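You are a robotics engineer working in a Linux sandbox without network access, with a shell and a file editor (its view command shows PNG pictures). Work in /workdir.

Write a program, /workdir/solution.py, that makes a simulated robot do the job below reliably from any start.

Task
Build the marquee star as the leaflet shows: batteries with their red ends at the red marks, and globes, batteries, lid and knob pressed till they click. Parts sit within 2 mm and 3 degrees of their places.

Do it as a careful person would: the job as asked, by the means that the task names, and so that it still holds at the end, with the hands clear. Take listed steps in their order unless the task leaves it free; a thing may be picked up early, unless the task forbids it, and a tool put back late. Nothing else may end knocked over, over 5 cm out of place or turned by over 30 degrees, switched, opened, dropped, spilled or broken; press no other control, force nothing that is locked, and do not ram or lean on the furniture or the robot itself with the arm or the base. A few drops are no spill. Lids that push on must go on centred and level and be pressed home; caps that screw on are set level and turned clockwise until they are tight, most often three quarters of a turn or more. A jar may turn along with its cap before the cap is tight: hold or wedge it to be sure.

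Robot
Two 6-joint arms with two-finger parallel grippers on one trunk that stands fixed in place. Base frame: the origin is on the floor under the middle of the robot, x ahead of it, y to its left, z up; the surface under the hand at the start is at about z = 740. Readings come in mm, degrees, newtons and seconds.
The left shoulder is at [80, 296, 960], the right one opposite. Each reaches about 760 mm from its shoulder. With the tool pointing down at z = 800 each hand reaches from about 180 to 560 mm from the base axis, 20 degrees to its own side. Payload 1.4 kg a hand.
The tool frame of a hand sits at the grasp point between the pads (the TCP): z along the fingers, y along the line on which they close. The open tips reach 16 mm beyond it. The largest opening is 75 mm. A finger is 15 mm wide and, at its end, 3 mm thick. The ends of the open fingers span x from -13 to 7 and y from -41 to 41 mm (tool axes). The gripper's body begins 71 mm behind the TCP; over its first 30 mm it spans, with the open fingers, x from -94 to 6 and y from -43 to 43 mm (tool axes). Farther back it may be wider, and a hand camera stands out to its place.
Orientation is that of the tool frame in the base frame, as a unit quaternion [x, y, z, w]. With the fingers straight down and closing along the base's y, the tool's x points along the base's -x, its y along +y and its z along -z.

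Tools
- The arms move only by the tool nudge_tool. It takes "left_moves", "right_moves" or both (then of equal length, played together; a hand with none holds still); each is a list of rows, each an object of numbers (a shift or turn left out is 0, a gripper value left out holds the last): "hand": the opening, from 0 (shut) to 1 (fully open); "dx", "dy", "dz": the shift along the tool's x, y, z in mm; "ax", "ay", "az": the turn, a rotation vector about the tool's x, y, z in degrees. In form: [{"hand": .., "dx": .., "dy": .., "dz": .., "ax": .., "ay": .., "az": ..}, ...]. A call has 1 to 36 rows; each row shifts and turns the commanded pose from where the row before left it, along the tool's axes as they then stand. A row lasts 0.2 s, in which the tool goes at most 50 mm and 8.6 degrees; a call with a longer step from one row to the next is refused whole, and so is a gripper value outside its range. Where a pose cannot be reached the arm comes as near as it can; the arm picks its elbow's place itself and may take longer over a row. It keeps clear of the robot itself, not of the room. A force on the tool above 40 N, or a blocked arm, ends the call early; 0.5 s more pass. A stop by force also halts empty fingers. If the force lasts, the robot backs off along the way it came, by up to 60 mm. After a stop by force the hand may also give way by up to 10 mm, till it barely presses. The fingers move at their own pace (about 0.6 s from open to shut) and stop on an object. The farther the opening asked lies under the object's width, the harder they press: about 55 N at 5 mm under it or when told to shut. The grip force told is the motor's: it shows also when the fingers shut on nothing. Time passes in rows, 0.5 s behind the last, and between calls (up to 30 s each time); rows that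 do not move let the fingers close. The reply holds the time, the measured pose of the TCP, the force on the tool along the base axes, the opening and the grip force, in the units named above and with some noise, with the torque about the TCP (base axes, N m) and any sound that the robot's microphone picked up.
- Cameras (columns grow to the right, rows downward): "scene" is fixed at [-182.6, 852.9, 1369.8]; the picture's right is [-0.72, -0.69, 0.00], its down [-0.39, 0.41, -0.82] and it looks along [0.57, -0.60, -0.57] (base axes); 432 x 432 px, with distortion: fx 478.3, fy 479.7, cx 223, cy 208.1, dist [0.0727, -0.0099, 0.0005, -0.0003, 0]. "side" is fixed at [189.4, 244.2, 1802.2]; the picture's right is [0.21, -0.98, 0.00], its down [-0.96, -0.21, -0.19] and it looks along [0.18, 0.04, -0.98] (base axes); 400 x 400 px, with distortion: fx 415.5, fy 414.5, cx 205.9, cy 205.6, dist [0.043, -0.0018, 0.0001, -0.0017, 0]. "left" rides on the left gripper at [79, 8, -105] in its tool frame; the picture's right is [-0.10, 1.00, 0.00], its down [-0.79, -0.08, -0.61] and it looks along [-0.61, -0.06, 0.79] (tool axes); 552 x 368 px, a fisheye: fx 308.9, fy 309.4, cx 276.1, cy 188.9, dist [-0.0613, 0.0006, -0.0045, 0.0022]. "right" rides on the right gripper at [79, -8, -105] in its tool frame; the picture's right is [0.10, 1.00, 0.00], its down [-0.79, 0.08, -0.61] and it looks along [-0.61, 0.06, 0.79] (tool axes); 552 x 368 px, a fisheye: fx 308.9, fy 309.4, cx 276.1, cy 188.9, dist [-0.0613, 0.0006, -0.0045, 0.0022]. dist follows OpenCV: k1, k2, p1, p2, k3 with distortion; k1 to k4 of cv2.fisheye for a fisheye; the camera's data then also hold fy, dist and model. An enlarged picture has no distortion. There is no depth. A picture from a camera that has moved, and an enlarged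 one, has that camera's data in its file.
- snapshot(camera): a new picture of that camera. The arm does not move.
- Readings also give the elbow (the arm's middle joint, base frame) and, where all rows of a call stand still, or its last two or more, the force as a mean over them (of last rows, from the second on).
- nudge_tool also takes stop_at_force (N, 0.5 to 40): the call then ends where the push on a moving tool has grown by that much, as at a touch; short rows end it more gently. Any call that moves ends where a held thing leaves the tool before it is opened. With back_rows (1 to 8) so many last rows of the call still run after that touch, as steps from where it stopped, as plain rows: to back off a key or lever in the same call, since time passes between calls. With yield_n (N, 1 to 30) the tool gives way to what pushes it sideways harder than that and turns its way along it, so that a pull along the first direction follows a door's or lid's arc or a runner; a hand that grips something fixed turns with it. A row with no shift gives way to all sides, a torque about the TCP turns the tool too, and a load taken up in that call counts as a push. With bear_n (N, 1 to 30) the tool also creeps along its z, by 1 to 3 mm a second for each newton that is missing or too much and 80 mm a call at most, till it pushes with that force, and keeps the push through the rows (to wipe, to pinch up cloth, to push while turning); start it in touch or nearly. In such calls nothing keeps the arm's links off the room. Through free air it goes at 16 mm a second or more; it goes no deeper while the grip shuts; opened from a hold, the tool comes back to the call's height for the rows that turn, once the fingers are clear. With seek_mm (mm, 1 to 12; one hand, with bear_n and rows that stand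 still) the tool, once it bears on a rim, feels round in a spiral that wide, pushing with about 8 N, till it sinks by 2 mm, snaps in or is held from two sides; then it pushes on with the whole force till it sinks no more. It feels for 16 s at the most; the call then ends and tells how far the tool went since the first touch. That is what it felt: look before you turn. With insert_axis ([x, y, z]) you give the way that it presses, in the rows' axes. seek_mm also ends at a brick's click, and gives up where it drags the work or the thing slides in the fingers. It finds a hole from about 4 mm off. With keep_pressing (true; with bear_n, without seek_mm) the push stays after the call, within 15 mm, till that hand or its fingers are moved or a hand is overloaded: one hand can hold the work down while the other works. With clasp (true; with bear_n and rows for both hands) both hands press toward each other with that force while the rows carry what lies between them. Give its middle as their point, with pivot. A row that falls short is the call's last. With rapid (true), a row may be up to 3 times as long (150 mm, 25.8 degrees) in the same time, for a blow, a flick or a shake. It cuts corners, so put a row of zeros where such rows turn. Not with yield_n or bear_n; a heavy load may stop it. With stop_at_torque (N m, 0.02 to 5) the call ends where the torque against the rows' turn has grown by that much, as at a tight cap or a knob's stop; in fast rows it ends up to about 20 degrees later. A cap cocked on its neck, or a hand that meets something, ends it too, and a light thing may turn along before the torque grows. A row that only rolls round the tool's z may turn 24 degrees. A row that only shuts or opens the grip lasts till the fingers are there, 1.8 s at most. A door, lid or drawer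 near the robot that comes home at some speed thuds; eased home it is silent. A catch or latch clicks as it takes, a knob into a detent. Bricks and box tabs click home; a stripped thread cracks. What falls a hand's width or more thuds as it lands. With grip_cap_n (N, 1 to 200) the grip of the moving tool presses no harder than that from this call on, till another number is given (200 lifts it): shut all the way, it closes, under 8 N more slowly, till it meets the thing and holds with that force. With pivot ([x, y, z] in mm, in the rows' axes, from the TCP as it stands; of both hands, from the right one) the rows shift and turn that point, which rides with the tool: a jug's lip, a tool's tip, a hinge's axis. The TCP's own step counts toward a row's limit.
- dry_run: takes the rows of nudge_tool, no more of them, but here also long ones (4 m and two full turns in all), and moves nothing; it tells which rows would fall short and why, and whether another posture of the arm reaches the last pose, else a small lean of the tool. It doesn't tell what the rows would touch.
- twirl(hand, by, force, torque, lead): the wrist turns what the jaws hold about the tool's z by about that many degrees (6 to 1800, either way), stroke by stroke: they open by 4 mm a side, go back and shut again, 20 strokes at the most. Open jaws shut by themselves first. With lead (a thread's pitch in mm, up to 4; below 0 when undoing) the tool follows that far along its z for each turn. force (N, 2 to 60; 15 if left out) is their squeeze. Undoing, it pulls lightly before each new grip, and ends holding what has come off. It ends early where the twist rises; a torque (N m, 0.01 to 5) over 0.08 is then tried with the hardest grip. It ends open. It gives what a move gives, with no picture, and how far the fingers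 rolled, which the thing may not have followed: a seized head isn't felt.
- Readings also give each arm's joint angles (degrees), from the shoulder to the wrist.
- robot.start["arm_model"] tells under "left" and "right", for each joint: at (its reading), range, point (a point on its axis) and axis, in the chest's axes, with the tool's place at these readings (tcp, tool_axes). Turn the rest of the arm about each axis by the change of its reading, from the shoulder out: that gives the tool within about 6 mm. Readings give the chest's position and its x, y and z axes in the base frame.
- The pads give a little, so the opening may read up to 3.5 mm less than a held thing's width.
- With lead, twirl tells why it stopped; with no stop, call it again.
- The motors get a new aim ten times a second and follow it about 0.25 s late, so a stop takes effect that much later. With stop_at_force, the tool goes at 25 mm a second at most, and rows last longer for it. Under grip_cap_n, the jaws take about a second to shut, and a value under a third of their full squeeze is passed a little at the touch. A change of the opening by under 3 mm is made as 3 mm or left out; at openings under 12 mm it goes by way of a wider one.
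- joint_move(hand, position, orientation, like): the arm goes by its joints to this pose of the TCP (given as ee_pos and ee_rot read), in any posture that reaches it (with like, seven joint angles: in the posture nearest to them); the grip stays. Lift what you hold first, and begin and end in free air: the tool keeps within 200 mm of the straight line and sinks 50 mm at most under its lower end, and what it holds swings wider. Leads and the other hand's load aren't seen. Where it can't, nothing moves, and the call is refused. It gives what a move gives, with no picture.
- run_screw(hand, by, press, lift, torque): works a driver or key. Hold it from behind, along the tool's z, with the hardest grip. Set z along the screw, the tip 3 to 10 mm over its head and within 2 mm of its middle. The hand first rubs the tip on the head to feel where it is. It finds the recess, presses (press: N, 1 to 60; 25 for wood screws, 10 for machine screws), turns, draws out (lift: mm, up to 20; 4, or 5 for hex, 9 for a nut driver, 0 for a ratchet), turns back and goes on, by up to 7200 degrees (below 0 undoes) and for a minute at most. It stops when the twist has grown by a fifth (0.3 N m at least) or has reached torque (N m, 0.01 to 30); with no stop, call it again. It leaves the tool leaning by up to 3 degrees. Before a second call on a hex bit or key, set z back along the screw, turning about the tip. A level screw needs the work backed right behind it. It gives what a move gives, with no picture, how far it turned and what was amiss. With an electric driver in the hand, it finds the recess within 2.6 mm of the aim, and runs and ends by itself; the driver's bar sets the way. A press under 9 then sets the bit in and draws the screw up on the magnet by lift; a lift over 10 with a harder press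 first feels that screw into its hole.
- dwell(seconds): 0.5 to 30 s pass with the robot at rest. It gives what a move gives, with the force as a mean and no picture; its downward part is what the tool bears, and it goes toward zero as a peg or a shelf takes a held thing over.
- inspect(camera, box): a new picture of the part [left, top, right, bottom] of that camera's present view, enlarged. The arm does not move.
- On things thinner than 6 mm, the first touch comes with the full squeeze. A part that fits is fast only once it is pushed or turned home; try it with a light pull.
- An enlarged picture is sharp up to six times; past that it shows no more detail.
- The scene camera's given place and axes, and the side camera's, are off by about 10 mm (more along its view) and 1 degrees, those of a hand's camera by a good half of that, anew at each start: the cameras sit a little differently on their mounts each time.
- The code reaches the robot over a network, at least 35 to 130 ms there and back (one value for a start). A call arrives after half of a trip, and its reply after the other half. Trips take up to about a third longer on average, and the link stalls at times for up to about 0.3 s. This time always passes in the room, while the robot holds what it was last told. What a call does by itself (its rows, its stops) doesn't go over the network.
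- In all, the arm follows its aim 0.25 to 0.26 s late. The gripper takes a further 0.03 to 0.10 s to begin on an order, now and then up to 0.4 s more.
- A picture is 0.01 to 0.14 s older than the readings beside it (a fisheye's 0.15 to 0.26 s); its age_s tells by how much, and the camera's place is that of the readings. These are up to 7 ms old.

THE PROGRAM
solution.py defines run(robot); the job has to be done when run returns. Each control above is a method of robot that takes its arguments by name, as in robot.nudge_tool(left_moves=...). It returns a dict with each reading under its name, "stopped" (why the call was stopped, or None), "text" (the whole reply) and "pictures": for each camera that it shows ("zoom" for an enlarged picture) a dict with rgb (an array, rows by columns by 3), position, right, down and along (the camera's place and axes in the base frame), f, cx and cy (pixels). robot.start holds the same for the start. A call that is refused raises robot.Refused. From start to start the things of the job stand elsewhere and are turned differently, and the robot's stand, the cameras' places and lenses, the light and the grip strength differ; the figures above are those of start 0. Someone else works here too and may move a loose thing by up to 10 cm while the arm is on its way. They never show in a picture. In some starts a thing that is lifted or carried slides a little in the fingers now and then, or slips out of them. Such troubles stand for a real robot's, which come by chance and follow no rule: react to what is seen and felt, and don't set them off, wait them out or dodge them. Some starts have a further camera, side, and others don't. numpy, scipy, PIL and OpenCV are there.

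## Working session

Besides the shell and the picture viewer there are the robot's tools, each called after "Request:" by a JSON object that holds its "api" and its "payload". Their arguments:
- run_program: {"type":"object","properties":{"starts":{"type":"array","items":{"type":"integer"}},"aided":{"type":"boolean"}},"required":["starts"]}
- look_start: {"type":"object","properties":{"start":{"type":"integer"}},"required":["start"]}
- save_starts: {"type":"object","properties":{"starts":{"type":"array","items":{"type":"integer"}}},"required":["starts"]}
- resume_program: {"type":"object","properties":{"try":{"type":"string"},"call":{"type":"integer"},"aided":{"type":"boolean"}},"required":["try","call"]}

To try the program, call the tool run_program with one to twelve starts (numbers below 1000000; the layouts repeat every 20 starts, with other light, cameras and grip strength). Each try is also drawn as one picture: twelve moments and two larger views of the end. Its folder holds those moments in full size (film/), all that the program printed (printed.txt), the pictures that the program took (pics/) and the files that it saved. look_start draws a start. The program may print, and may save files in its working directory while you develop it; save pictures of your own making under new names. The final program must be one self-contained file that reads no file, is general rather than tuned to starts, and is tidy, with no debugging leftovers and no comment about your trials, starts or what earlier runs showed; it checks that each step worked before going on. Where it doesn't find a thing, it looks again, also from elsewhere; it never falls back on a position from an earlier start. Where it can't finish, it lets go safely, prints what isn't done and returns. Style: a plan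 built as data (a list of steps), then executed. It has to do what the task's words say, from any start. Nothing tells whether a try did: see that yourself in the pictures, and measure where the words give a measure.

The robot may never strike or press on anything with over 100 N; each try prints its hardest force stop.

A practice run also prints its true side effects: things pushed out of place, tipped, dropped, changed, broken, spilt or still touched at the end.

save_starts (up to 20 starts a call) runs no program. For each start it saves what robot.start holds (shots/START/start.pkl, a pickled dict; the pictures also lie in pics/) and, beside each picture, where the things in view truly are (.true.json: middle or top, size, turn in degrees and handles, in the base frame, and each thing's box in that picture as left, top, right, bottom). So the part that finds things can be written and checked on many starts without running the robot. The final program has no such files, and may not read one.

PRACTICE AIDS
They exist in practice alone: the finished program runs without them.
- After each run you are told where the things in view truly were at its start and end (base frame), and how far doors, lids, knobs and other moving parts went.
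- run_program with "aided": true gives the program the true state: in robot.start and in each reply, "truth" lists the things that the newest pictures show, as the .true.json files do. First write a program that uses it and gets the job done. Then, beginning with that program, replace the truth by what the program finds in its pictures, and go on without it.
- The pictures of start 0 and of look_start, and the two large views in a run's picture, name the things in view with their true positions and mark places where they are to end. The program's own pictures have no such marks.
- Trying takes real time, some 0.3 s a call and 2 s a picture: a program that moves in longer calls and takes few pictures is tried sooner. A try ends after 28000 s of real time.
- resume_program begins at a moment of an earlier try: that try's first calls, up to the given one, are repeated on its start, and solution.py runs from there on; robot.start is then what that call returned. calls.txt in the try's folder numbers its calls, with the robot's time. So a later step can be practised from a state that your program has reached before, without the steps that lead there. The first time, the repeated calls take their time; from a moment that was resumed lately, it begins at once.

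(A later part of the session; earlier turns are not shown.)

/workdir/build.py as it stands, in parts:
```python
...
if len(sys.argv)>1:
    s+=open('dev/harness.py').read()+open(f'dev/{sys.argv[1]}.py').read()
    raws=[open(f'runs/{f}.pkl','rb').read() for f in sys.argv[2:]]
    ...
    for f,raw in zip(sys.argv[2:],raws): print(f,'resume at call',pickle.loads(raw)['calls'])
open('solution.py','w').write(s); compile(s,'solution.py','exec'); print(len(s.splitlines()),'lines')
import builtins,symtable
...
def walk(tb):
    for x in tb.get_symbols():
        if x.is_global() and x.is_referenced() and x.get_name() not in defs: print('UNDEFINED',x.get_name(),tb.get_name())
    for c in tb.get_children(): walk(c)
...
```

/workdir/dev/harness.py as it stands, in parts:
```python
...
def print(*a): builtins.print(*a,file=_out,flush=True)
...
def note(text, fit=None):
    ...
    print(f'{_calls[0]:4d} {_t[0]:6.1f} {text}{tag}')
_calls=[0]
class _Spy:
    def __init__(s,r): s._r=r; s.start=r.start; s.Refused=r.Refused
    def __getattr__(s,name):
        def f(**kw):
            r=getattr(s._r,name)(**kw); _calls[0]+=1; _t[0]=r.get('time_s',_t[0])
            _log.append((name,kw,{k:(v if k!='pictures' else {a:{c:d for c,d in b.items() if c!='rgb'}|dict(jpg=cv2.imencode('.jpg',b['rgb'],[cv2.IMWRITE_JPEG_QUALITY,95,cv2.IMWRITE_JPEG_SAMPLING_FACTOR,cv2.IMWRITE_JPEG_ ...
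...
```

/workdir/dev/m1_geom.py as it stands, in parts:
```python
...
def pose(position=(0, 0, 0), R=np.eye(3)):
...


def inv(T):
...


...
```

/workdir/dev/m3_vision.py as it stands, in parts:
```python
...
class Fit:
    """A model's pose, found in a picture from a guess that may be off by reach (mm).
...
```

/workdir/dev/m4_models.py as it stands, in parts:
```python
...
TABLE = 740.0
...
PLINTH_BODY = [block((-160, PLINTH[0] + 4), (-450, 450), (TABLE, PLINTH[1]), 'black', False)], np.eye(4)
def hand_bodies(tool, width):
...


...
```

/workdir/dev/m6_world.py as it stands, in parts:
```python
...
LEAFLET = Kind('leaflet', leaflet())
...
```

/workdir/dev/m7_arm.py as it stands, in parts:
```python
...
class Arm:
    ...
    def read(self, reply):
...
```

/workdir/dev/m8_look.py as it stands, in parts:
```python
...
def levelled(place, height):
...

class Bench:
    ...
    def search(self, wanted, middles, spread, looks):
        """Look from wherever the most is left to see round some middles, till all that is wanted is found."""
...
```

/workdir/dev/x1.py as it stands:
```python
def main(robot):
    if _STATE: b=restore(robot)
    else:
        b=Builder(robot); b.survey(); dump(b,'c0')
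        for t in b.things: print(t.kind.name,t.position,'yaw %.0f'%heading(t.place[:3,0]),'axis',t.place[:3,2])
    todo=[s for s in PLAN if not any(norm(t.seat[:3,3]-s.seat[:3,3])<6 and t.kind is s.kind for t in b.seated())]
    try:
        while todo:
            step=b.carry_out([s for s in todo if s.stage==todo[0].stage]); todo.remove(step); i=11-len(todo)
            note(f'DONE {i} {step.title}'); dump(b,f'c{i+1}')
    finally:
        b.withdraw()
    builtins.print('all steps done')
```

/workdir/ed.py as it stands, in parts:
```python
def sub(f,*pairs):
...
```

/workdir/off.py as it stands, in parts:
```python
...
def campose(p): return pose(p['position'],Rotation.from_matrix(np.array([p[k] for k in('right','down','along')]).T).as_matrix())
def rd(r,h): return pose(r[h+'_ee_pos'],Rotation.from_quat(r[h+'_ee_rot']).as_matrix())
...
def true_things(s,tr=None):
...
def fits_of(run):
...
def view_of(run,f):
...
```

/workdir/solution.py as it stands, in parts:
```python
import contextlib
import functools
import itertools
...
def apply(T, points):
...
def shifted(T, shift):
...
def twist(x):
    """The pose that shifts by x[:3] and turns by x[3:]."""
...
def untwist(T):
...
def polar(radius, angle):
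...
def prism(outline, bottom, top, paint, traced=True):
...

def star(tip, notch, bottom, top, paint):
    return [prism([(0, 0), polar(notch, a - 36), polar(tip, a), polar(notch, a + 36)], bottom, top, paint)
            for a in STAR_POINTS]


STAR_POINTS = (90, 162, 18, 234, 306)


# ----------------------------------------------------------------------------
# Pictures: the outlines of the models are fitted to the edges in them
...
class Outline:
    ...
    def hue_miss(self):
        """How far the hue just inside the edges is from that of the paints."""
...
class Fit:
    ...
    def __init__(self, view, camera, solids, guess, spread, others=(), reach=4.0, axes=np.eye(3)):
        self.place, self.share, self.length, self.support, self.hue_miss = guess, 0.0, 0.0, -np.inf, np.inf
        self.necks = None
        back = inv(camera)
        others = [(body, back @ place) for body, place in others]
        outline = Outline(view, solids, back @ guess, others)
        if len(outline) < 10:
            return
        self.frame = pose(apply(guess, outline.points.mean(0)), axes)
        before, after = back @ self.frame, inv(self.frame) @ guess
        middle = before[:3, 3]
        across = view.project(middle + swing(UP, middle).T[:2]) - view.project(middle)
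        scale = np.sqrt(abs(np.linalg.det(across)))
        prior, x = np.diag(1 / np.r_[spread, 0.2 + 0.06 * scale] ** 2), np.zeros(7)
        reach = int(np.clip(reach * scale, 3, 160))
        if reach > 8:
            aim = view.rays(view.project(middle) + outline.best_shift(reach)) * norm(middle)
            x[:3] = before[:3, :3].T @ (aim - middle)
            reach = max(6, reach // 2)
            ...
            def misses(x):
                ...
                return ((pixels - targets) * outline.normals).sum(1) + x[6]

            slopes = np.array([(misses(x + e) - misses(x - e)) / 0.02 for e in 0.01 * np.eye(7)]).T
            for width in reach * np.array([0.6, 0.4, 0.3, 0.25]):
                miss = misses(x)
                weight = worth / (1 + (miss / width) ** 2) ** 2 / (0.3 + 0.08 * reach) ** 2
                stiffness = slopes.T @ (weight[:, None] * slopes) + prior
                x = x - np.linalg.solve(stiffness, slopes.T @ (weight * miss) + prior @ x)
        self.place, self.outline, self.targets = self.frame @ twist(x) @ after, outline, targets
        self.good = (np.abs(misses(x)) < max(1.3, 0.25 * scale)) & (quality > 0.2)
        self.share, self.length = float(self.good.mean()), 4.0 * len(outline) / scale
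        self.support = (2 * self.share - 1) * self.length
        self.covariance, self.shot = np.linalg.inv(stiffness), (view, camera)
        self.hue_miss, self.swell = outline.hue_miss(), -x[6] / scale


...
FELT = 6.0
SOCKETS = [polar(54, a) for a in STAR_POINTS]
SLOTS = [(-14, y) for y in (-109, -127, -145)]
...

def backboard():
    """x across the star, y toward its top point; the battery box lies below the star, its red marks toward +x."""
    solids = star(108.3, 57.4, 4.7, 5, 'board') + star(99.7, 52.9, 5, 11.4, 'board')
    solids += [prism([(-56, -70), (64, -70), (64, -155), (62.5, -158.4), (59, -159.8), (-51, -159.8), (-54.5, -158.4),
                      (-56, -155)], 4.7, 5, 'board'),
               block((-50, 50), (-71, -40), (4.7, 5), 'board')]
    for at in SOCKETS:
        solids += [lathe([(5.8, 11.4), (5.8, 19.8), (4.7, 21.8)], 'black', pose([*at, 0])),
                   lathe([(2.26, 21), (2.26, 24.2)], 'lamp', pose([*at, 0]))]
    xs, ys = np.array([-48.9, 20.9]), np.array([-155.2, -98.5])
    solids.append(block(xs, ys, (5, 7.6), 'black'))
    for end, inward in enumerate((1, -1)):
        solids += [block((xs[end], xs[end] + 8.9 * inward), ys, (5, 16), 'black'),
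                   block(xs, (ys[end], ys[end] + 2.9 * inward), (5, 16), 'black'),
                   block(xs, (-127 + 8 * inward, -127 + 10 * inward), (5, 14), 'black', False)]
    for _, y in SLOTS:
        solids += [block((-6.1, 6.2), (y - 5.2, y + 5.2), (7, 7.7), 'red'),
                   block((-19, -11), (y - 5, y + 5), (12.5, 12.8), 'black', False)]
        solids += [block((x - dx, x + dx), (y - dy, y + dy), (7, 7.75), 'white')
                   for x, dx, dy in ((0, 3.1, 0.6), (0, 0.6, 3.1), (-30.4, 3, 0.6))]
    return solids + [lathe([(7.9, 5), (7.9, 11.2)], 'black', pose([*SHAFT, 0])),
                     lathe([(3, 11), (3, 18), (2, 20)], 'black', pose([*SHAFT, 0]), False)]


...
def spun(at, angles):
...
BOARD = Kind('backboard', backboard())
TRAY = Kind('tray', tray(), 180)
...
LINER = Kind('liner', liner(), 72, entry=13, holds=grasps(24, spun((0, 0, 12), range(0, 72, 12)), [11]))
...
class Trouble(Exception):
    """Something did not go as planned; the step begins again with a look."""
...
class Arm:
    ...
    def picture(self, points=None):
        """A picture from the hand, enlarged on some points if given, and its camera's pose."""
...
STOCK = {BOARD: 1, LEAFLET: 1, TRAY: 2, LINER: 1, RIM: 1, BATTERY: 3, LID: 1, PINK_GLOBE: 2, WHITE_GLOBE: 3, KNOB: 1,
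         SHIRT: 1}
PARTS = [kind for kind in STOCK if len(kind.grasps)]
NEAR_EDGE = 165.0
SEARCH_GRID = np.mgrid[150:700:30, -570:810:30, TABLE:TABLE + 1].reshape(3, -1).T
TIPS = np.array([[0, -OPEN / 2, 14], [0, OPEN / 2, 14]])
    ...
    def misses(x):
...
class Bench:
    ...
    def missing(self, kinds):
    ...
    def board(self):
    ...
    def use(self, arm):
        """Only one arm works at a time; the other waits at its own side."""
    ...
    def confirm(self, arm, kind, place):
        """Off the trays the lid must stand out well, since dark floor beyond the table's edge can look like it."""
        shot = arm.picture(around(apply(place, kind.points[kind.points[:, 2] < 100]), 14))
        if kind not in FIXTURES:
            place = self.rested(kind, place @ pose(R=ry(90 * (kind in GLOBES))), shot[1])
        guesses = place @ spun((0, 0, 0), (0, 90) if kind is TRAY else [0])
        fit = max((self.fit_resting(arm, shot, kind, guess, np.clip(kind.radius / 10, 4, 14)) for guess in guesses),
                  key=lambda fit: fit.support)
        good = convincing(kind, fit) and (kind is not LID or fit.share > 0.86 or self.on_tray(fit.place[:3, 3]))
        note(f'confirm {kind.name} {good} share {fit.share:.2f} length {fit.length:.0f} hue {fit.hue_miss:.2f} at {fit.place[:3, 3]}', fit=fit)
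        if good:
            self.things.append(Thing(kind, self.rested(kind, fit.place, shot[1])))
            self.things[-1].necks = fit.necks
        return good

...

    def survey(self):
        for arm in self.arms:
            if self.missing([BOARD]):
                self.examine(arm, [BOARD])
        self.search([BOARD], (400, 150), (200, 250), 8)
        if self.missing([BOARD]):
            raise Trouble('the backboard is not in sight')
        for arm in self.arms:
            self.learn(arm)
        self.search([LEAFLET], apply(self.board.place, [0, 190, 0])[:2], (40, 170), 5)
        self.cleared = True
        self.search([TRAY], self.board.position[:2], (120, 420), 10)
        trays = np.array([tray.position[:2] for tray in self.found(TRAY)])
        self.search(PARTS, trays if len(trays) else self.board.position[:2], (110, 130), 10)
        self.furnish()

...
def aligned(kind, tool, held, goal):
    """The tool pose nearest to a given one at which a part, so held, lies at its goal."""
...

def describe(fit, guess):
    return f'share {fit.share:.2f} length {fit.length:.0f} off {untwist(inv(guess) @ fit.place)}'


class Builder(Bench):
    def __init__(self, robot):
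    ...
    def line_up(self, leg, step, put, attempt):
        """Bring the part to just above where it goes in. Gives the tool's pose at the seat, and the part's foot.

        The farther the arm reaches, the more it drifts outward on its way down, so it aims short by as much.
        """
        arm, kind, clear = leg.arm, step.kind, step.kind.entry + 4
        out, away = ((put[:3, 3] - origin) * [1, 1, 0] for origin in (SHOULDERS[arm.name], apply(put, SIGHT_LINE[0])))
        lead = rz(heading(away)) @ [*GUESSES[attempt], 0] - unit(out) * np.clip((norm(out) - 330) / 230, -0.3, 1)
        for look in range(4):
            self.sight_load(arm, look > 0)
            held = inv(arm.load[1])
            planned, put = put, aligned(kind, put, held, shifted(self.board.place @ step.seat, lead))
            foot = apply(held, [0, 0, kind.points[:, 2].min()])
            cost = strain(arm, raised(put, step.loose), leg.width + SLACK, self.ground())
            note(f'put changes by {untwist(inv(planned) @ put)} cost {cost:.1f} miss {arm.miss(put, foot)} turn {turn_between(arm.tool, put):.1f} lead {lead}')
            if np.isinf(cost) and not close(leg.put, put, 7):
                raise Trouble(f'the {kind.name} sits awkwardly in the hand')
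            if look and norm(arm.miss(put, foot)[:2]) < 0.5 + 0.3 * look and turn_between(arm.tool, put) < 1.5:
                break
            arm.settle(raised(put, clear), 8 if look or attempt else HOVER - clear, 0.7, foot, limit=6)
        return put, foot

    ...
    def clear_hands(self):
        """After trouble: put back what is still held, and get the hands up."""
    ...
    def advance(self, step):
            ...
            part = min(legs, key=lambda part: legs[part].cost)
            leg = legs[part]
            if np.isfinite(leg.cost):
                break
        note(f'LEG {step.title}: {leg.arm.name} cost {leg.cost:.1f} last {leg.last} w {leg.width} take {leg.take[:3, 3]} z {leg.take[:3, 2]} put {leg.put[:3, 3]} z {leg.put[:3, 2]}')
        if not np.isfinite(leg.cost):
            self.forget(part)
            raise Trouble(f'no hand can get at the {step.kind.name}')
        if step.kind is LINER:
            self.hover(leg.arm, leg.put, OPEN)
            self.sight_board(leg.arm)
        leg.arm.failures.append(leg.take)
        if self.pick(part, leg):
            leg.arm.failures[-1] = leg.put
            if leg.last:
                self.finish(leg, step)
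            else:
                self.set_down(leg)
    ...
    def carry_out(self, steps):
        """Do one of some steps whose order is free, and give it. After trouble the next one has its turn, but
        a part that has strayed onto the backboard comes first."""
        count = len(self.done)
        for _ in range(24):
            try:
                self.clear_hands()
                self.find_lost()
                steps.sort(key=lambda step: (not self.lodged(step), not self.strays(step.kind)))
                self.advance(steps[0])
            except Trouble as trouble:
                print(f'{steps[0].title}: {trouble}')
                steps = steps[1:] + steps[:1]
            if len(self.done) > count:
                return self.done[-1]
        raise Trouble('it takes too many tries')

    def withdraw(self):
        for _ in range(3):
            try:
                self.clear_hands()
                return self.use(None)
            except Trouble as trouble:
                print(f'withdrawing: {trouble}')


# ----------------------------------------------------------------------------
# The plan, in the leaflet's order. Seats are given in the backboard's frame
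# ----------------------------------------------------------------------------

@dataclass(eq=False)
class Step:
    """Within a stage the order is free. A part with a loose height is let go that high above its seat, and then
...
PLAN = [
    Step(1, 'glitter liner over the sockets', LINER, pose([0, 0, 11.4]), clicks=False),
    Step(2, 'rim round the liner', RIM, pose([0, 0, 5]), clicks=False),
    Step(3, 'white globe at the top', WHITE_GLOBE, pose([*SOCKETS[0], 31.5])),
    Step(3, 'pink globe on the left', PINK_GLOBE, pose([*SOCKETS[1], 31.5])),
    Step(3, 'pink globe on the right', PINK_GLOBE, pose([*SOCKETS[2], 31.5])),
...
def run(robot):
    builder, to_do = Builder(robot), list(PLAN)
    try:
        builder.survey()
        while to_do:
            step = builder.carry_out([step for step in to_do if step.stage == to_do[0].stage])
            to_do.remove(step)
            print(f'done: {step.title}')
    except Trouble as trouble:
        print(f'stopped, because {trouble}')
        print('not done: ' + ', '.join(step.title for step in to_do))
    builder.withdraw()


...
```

View /workdir/v/a.png

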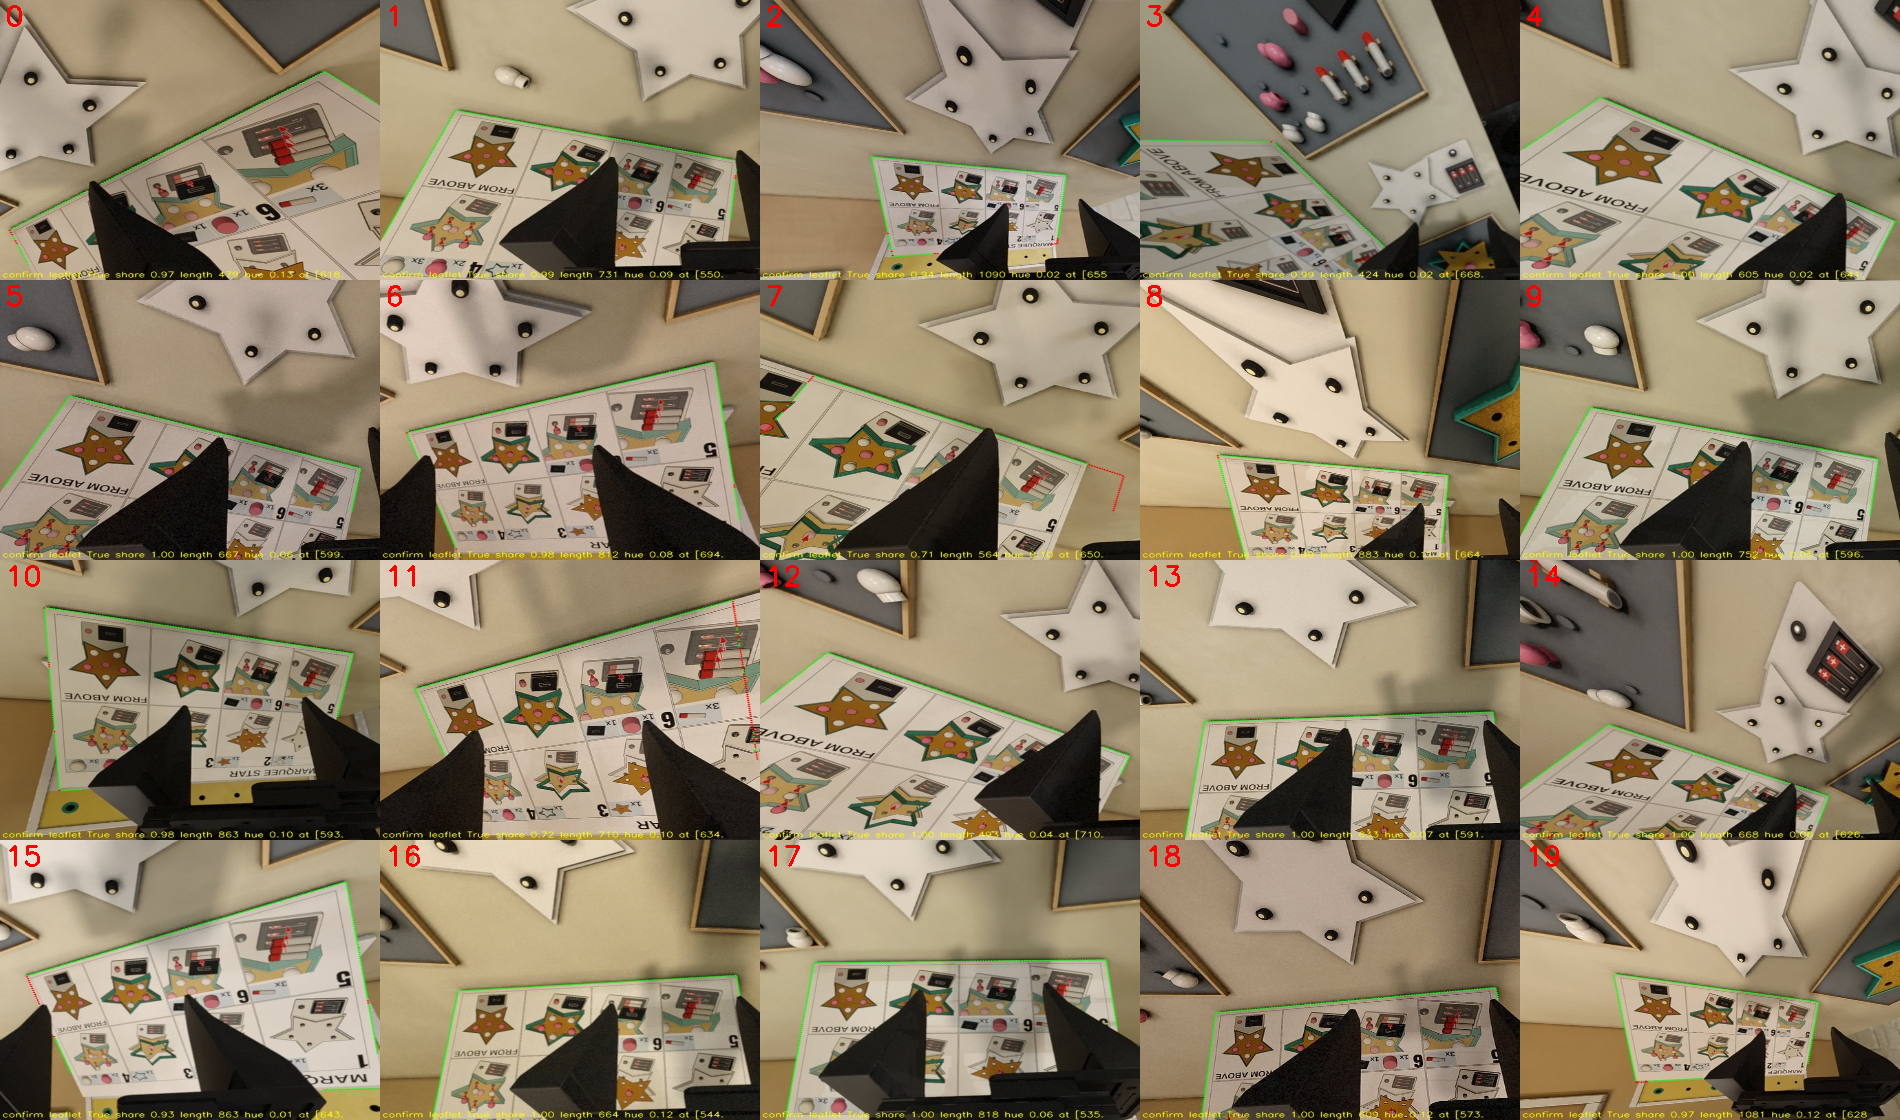

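```bash
cd /workdir && cat ed.py off.py && for s in 7 11; do ls -d runs/0[23]*_start* | awk -F'start' -v s=$s '$2%20==s' | tail -3; done
```

```text
def sub(f,*pairs):
    import glob
    f=glob.glob(f'dev/{f}*.py')[0] if not f.endswith('.py') else f
    s=open(f).read()
    for a,b in zip(pairs[::2],pairs[1::2]):
        assert a in s,(f,a)
        s=s.replace(a,b)
    open(f,'w').write(s)
import json,glob,pickle,os,time,sys
for f in sorted(glob.glob('dev/m[0-9]*.py')): exec(compile(open(f).read(),f,'exec'))
from mont import mont
np.set_printoptions(precision=2, suppress=True, linewidth=200)
if os.path.exists('v/a.png'): os.remove('v/a.png')
def loadpic(f):
    d=json.load(open(f[:-4]+'.json')); d={k:(np.array(v) if isinstance(v,list) else v) for k,v in d.items()}
    d['rgb']=cv2.imread(f)[:,:,::-1].copy(); return d
def campose(p): return pose(p['position'],Rotation.from_matrix(np.array([p[k] for k in('right','down','along')]).T).as_matrix())
def rd(r,h): return pose(r[h+'_ee_pos'],Rotation.from_quat(r[h+'_ee_rot']).as_matrix())
def gam(im,g=0.5): return (255*(im/255.)**g).astype(np.uint8)
def draw(view,camera,fits,s=1.0,g=0.7):
    im=cv2.resize(gam(view.image,g)[:,:,::-1],None,fx=s,fy=s,interpolation=cv2.INTER_CUBIC)
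    for f in fits:
        if f.length:
            for u,ok in zip(view.project(apply(inv(camera)@f.place,f.outline.points)),f.good): cv2.circle(im,tuple(np.int32((u+.5)*s*8-4)),6,(0,255,0) if ok else (0,0,255),-1,cv2.LINE_AA,3)
    return im
def truth(s):
    th={}
    for f in glob.glob(f'shots/{s}/pics/*.true.json'):
        for x in json.load(open(f))['things']: th[(x['name'],tuple(x['centre']))]=x
    return list(th.values())
def true_things(s,tr=None):
    out=[]
    for t in tr or truth(s):
        c=np.array(t['centre']); R=rz(t['yaw']); n=t['name']; foot=t['foot_top_z'][0]
        at=lambda k,off,z: out.append(Thing(k,pose([*(c+R@[*off,0])[:2],z],R)))
        if n=='star backboard': at(BOARD,(0,25.85),740)
        elif n=='globe tray': at(TRAY,(0,0),740); at(HOLDERS,(0,0),740)
        elif n=='star tray': at(TRAY,(0,0),740)
        elif n=='glitter liner': at(LINER,(0,-9.5),c[2]-9.5)
        elif n=='star rim': at(RIM,(0,-10.3),c[2]-13)
        elif n=='battery': at(BATTERY,(0,0),c[2])
        elif n=='battery lid': at(LID,(0,0),foot)
        elif n=='dimmer knob': at(KNOB,(0,0),foot)
        elif n=='marquee leaflet': at(LEAFLET,(0,-96),740)
        elif 'shirt' in n: at(SHIRT,(0,0),740)
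        elif 'globe' in n:
            R=R@ry(t['tilt']); out.append(Thing(PINK_GLOBE if 'pink' in n else WHITE_GLOBE,pose(c+R@[0,0,2.6],R)))
    return out

def read_joints(name,reply):
    angles = np.delete(reply[f'{name}_joint angles'], 2)
    J, miss = jacobian(name, angles), reply[f'{name}_ee_pos'] - tool_at(name, angles)[:3, 3]
    return angles + J.T @ np.linalg.solve(J @ J.T + 11 * np.eye(3), miss)
def fits_of(run):
    L=pickle.load(open(f'runs/{run}/log.pkl','rb')); out={}; last=None; kw0=None; pic=None; tr=None
    for name,kw,r in L:
        if name=='fit': out[kw['n']]=dict(kw,pic=pic,reply=last,hand=kw0['camera'],truth=tr)
        elif name in('inspect','snapshot'): kw0=kw; pic=list(r['pictures'].values())[0]; tr=r.get('truth')
        elif r: last=r
    return out
def view_of(run,f):
    p=f['pic']
    if 'jpg' in p: return View(dict(p,rgb=cv2.imdecode(p['jpg'],1)))
    for q in glob.glob(f"runs/{run}/pics/*.json"):
        d=json.load(open(q))
        if 'f' in d and all(np.allclose(d[k],p[k]) for k in('f','cx','cy','position')): return View(loadpic(q[:-5]+'.png'))
def note(*a,**k): pass
def bench_of(f):
    st=pickle.load(open(f'runs/{f}.pkl','rb')); K={k.name:k for k in [*STOCK,HOLDERS,STAND]}
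    b=Builder.__new__(Builder); b.things=[]; b.lost=[]; b.done=[]; b.arms=[]; b.cleared=True; b.unsearched={k:np.ones(len(SEARCH_GRID)) for k in STOCK}
    for n,p,s in st['things']: t=Thing(K[n],p); t.seat=s; b.things.append(t)
    for d in st['arms']:
        a=Arm.__new__(Arm); vars(a).update(d); a.lens=View.__new__(View); vars(a.lens).update(d['lens']); a.load=None; b.arms.append(a)
    return b
runs/020_start27
runs/028_start7
runs/029_start11
```

```bash
cd /workdir && cat > lf2.py <<'EOF'
exec(open('off.py').read())
import re
runs=sorted(glob.glob('runs/02[89]_start*')+glob.glob('runs/03*_start*'))
for d in runs:
    run=d[5:]
    t=open(d+'/out.txt').read()
    m=re.search(r'confirm leaflet True.*\[f(\d+)\]',t)
    if not m: print(run,'none'); continue
    F=fits_of(run); f=F[int(m[1])]
    if 'jpg' not in f['pic']: continue
    view=view_of(run,f); cam=f['camera']; tool=cam@inv(inv(rd(f['reply'],f['hand']))@campose(f['pic']))
    others=hand_bodies(tool,75)+[PLINTH_BODY]
    tr=[x for x in true_things(int(run.split('start')[1])%20) if x.kind is LEAFLET]
    if not tr: print(run,'no truth'); continue
    place=levelled(f['place'],TABLE)
    def fit(g):
        a=Fit(view,cam,LEAFLET.solids,g,[14,14,1,1,1,10],others,14)
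        return a
    fs=[fit(place@pose([x,0,0])) for x in (-72,-48,-24,0,24,48,72)]
    best=max(fs,key=lambda a:a.support)
    print(run,'old',(inv(tr[0].place)@place)[:2,3],'new',(inv(tr[0].place)@best.place)[:2,3],'share %.2f'%best.share, flush=True)
EOF
python3 lf2.py
```

```text
028_start10 old [-5.36 -0.14] new [-3.45  0.52] share 0.98
028_start2 old [-11.72   5.45] new [-11.17   5.74] share 0.98
028_start5 old [-0.12  1.75] new [0.94 2.28] share 0.98
028_start7 no truth
028_start8 no truth
028_start9 no truth
029_start11 no truth
029_start12 no truth
029_start13 old [-3.61  3.58] new [-5.98  2.94] share 0.98
029_start14 old [-3.71  1.81] new [-4.59  2.32] share 0.99
029_start15 no truth
029_start16 old [-2.71  4.11] new [-3.63  5.39] share 1.00
029_start17 no truth
029_start18 old [-4.97  3.01] new [-6.25  4.79] share 1.00
029_start19 no truth
030_start12 no truth
030_start15 no truth
030_start16 old [-2.81  4.26] new [-3.56  5.4 ] share 1.00
030_start20 old [-0.84  1.78] new [-1.59  6.63] share 0.98
030_start21 old [-5.78  3.98] new [-5.73  4.69] share 1.00
030_start22 old [-10.26   5.44] new [-9.94  5.36] share 0.96
030_start23 old [4.75 6.92] new [2.5  6.56] share 1.00
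030_start24 old [-1.16  0.4 ] new [-1.32  0.65] share 0.99
030_start25 old [-2.34  1.85] new [-11.16   7.4 ] share 0.98
030_start33 old [-4.69  2.72] new [-2.54  5.16] share 1.00
030_start36 old [-3.21  4.07] new [-4.16  5.39] share 0.99
030_start56 old [-1.08  6.5 ] new [-0.05  7.6 ] share 0.98
031_start21 none
032_start16 old [-2.61  3.97] new [-3.68  5.22] share 1.00
032_start21 old [-5.93  4.02] new [-6.23  5.06] share 1.00
032_start29 no truth
032_start33 old [-4.97  2.33] new [-2.78  4.3 ] share 1.00
032_start37 no truth
032_start41 old [-5.16  2.95] new [-5.99  4.2 ] share 1.00
032_start45 old [-1.94  1.69] new [-0.88  2.31] share 1.00
032_start53 old [-3.99  2.41] new [-1.78  5.05] share 0.99
032_start57 no truth
032_start76 old [-2.74  2.93] new [-4.24  4.68] share 1.00
033_start116 old [-2.73  3.96] new [-3.87  5.57] share 0.99
033_start16 old [-2.17  3.86] new [-3.13  5.19] share 1.00
033_start57 no truth
033_start77 no truth
033_start96 old [-3.34  3.52] new [-4.57  5.09] share 0.99
033_start97 no truth
```

```bash
cd /workdir && sed -i "s|    tr=\[x for x in true_things(int(run.split('start')\[1\])%20) if x.kind is LEAFLET\]|    if [x for x in true_things(int(run.split('start')[1])%20) if x.kind is LEAFLET]: continue\n    L=pickle.load(open(f'runs/{run}/log.pkl','rb')); tr=[t for n,k,r in L if r for t in (r.get('truth') or []) if 'leaflet' in t['name']]; tr=true_things(0,tr[:1]) if tr else []|" lf2.py && python3 lf2.py
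```

```text
028_start7 old [-81.6    6.13] new [-2.76  5.72] share 0.99
028_start8 old [-2.62  0.62] new [-2.73  0.76] share 0.99
028_start9 old [-2.37  0.97] new [-1.35  1.09] share 1.00
029_start11 old [36.47 17.17] new [-1.98  2.08] share 0.98
029_start12 old [5.48 0.67] new [-1.18  2.26] share 0.69
029_start15 old [-7.34  1.98] new [-7.06  2.57] share 0.92
029_start17 old [-1.8   0.01] new [-1.97  0.32] share 1.00
029_start19 old [-8.83  2.78] new [-8.78  2.82] share 0.97
030_start12 old [-12.    -0.26] new [-3.68  1.05] share 0.96
030_start15 old [-0.22 -1.26] new [-0.54 -0.25] share 0.92
031_start21 none
032_start29 old [-2.84  0.25] new [-2.21  0.49] share 1.00
032_start37 old [-2.96 -0.84] new [-3.2  -0.62] share 0.99
032_start57 old [-3.6  -0.09] new [-3.89  0.18] share 0.98
033_start57 old [-3.57 -0.09] new [-3.76  0.12] share 0.98
033_start77 old [-4.07 -0.53] new [-4.45 -0.29] share 1.00
033_start97 old [-3.41 -0.96] new [-3.74 -0.7 ] share 1.00
```

```bash
cd /workdir && cat > /tmp/e.py <<'EOF'
exec(open('ed.py').read())
sub('m1','import contextlib\n','''"""Builds the marquee star.

The hand cameras find each thing by fitting the outline of its model to the picture. Looks at the backboard from
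several sides teach the arms how their readings err. PLAN, at the end of this file, is then carried out step by step:
a part is looked at, taken, looked at in the fingers and brought to its seat, by way of a place where it is set down
and taken anew if no single grasp will do. A step is done when its part has clicked or is seen to lie right.
"""

import contextlib
''')
sub('m2','''def star(tip, notch, bottom, top, paint):
    return [prism([(0, 0), polar(notch, a - 36), polar(tip, a), polar(notch, a + 36)], bottom, top, paint)
            for a in STAR_POINTS]


STAR_POINTS = (90, 162, 18, 234, 306)


''','')
sub('m4','SOCKETS = [polar','STAR_POINTS = (90, 162, 18, 234, 306)\nSOCKETS = [polar',
'def backboard():','''def star(tip, notch, bottom, top, paint):
    return [prism([(0, 0), polar(notch, a - 36), polar(tip, a), polar(notch, a + 36)], bottom, top, paint)
            for a in STAR_POINTS]


def backboard():''')
sub('m3','''        self.frame = pose(apply(guess, outline.points.mean(0)), axes)
        before, after = back @ self.frame, inv(self.frame) @ guess
''','''        frame = pose(apply(guess, outline.points.mean(0)), axes)
        before, after = back @ frame, inv(frame) @ guess
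''','''        self.place, self.outline, self.targets = self.frame @ twist(x) @ after, outline, targets
        self.good = (np.abs(misses(x)) < max(1.3, 0.25 * scale)) & (quality > 0.2)
        self.share, self.length = float(self.good.mean()), 4.0 * len(outline) / scale
        self.support = (2 * self.share - 1) * self.length
        self.covariance, self.shot = np.linalg.inv(stiffness), (view, camera)
        self.hue_miss, self.swell = outline.hue_miss(), -x[6] / scale
''','''        good = (np.abs(misses(x)) < max(1.3, 0.25 * scale)) & (quality > 0.2)
        self.place, self.share, self.length = frame @ twist(x) @ after, float(good.mean()), 4.0 * len(outline) / scale
        self.support, self.hue_miss = (2 * self.share - 1) * self.length, outline.hue_miss()
        self.outline, self.good, self.shot = outline, good, (view, camera)  # dev
''')
sub('m8','''        guesses = place @ spun((0, 0, 0), (0, 90) if kind is TRAY else [0])
''','''        guesses = place @ LOOKALIKES.get(kind, np.eye(4)[None])
''','''NEAR_EDGE = 165.0
''','''LOOKALIKES = {TRAY: spun((0, 0, 0), (0, 90)), LEAFLET: np.array([pose([x, 0, 0]) for x in range(-72, 73, 24)])}
NEAR_EDGE = 165.0
''','''    def survey(self):
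        for arm in self.arms:
            if self.missing([BOARD]):
''','''    def survey(self):
        """Find everything afresh."""
        self.things, self.cleared = [], False
        for kind in STOCK:
            self.unsearched[kind][:] = 1
        for arm in self.arms:
            arm.sightings = []
            if self.missing([BOARD]):
''')
sub('m9','''def describe(fit, guess):
    return f'share {fit.share:.2f} length {fit.length:.0f} off {untwist(inv(guess) @ fit.place)}'


''','','''            planned, put = put, aligned(kind, put, held, shifted(self.board.place @ step.seat, lead))
''','''            planned = put  # dev
            put = aligned(kind, put, held, shifted(self.board.place @ step.seat, lead))
''','''        if step.kind is LINER:
            self.hover''','''        if step.kind is LINER:      # once it is in the hand, it hides the backboard from the camera
            self.hover''','''    def withdraw(self):
        for _ in range(3):
            try:
                self.clear_hands()
                return self.use(None)
            except Trouble as trouble:
                print(f'withdrawing: {trouble}')
''','''    def withdraw(self):
        self.clear_hands()
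        self.use(None)


def persist(title, action):
    """Try something up to three times, and tell whether it worked."""
    for _ in range(3):
        try:
            action()
            return True
        except Trouble as trouble:
            print(f'{title}: {trouble}')
    return False
''','''        builder.survey()
        while to_do:''','''        if not persist('looking round', builder.survey):
            raise Trouble('the things cannot be made out')
        while to_do:''','''    except Trouble as trouble:
        print(f'stopped, because {trouble}')
        print('not done: ' + ', '.join(step.title for step in to_do))
    builder.withdraw()''','''    except Exception as trouble:      # whatever it is, the hands must still let go
        print(f'stopped: {trouble}')
        print('not done: ' + ', '.join(step.title for step in to_do))
    persist('withdrawing', builder.withdraw)''')
sub('dev/harness.py','_calls=[0]\n','''_calls=[0]
def describe(fit, guess):
    return f'share {fit.share:.2f} length {fit.length:.0f} off {untwist(inv(guess) @ fit.place)}'
''')
sub('dev/x1.py','b.survey();','assert persist("looking round",b.survey);','b.withdraw()','persist("withdrawing",b.withdraw)')
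EOF
python3 /tmp/e.py && cat > final.py <<'EOF'
import glob,re,ast,symtable,builtins
s=''.join(open(f).read() for f in sorted(glob.glob('dev/m[0-9]*.py')))
s=''.join(l for l in s.splitlines(True) if not l.lstrip().startswith('note(') and not l.rstrip().endswith('# dev'))
s=re.sub(r'\n{4,}','\n\n\n',s).rstrip()+'\n'
assert 'note(' not in s and 'describe(' not in s and 'open(' not in s
tree=ast.parse(s); open('solution.py','w').write(s); print(len(s.splitlines()),'lines')
top=symtable.symtable(s,'s','exec'); defs=set(dir(builtins))|{x.get_name() for x in top.get_symbols() if x.is_assigned() or x.is_imported() or x.is_namespace()}
loads={n.id for n in ast.walk(tree) if isinstance(n,ast.Name) and isinstance(n.ctx,ast.Load)}
attrs={n.attr for n in ast.walk(tree) if isinstance(n,ast.Attribute) and isinstance(n.ctx,ast.Load)}
print('undefined',{n for n in loads if n not in defs and not any(isinstance(m,(ast.Name,ast.arg,ast.FunctionDef,ast.ExceptHandler)) and (getattr(m,'id',None)==n and isinstance(m.ctx,ast.Store) or getattr(m,'arg',None)==n or getattr(m,'name',None)==n) for m in ast.walk(tree))})
print('unused globals',[x.get_name() for x in top.get_symbols() if x.get_name() not in loads])
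print('unused attrs',{n.attr for n in ast.walk(tree) if isinstance(n,ast.Attribute) and isinstance(n.ctx,ast.Store)}-attrs)
for c in tree.body:
    if isinstance(c,ast.ClassDef):
        for f in c.body:
            if isinstance(f,ast.FunctionDef) and f.name not in attrs and not f.name.startswith('__'): print('unused method',c.name,f.name)
for f in ast.walk(tree):
    if isinstance(f,ast.FunctionDef):
        names=[n for n in ast.walk(f) if isinstance(n,ast.Name)]
        un=({n.id for n in names if isinstance(n.ctx,ast.Store)}|{a.arg for a in f.args.args})-{n.id for n in names if isinstance(n.ctx,ast.Load)}-{'_','self'}
        if un: print('unused locals',f.name,un)
for i,l in enumerate(s.splitlines(),1):
    if len(l)>120: print('long',i,len(l))
EOF
python3 final.py
```

```text
1977 lines
undefined set()
unused globals ['run']
unused attrs set()
unused locals scan {'score'}
unused locals corners {'eye'}
long 450 122
long 778 125
long 896 124
long 969 130
long 1060 121
long 1261 121
long 1266 126
long 1328 123
long 1331 121
long 1386 121
long 1413 128
long 1672 121
long 1772 122
long 1837 126
```

```bash
cd /workdir && awk 'length>120 {print FILENAME": "NR": "$0}' solution.py; grep -n '#' solution.py | grep -v -- '-----' | cut -c1-150
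```

```text
solution.py: 450:     return (worth * np.linalg.norm(along, axis=-1)).sum(1) / scale + 30 * darker.mean(1) * np.clip(4 * facing - 0.5, 0, 1)
solution.py: 778:     necks tells for a globe what the pictures show for each direction of its axis, pushed how often it was pushed in vain."""
solution.py: 896:         if room[i] > np.linalg.norm(kind.points, axis=1).max() + 3 and all(norm(grid[i] - spot[:2]) > 45 for spot in spots):
solution.py: 969: ARCHES = [size * np.array(way) for size in (0, 2, 4, 7, 10, 14, 20, 28) for way in ([0, -1, 0, 1, 0, 0], [0, 0, -1.5, 1.5, 0, 0])]
solution.py: 1060:             longest = max(max(norm(B[:3, 3] - A[:3, 3]), 5.5 * turn_between(A, B)) for A, B in itertools.pairwise(tools))
solution.py: 1261:     """Whether enough of a thing's outline was seen, well enough and in its colour. Less will do where it is expected."""
solution.py: 1266:     return fit.share > share - 0.07 * expected and fit.length > length * kind.radius and fit.hue_miss < tint + 0.15 * expected
solution.py: 1328:                     for step in around(np.zeros((1, 3)), reach)[[0, 1, 2, 3, 4]] * [1, 1, 0]), key=lambda fit: fit.support)
solution.py: 1331:                   and norm(t.position - camera[:3, 3]) < norm(centre - camera[:3, 3])] + hand_bodies(arm.tool, arm.width)
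solution.py: 1386:                 scan(*shot, kind.solids[:1] if kind in GLOBES else kind.solids, kind.period, floor + kind.rest, backdrop,
solution.py: 1413:                 if (rough.share > (0.35 if kind is SHIRT else 0.5) and rough.length > 1.5 * kind.radius and rough.hue_miss < 0.5
solution.py: 1672:             cost = strain(arm, take, leg.width + SLACK, Ground([t for t in self.things if t is not part]), leg.spare - 1)
solution.py: 1772:         part.seat = aligned(part.kind, inv(self.board.place) @ part.place, np.eye(4), step.seat) if seat is None else seat
solution.py: 1837:         tools = (globe.place @ globe.kind.twins[:, None] @ globe.kind.grasps[globe.kind.widths == 2 * BALL]).reshape(-1, 4, 4)
22:# Poses (4 x 4 matrices, mm) and turns (degrees)
112:# Convex solids, of which all things are modelled
121:SHADES = {'white': (-0.55, -0.55, -0.55), 'pink': (-1.5, -1.3, -1.35)}      # how tones change in the hand's shade
184:# Pictures: the outlines of the models are fitted to the edges in them
496:# The things of the job and the hand (mm)
501:PLINTH = (161.0, 860.0)     # the front and the top of the robot's own stand
600:# The hand in the tool's frame, as sections: z, the ends in x and the ends in y (a finger's from its pad).
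628:KNUCKLE = np.array([(100, y, -30) for y in (-30, 0, 30)])      # a motor that stands out from the wrist, in its frame
642:# Kinematics, for one set of joint angles or for many at once
707:# What is known of the things, and how the hand can get at them
711:SLACK = 9.0         # how much wider than a part the fingers open
962:# An arm. Its joints are soft and stick, so rows are worked out joint by joint
965:EMPTY = 1.0                                                    # an opening that holds nothing
966:TOUCH = 4.0                                                    # a force (N) that friction doesn't account for
967:DEAD_BAND = np.array([0.25, 0.65, 0.4, 0.35, 0.38, 0.35])      # degrees that a moving joint trails its aim
968:STIFFNESS = np.array([1200, 1100, 1200, 400, 200, 200])        # N mm a degree
1188:# Finding the things, and learning how the arms err
1203:HOME = np.array([0, 12, 87, 75, 95, 10])        # the posture in which an arm's TCP is where it is read
1282:        self.lost = []      # the things that are no longer where they were last seen
1523:# Handling the parts
1526:ELBOW_ROOM = 230.0      # how far ahead of the robot the lowest slot should lie for the hand and its camera
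1527:FARTHEST_DRAW = 40.0    # how far the backboard may be moved for that
1529:GUESSES = ((-0.4, 0), (-1.3, 0), (0.8, 0), (-0.4, 1.3), (-0.4, -1.3), (-2.3, 0), (1.9, 0))  # along and across the sight
1888:        if step.kind is LINER:      # once it is in the hand, it hides the backboard from the camera
1934:# The plan, in the leaflet's order. Seats are given in the backboard's frame
1974:    except Exception as trouble:      # whatever it is, the hands must still let go
```

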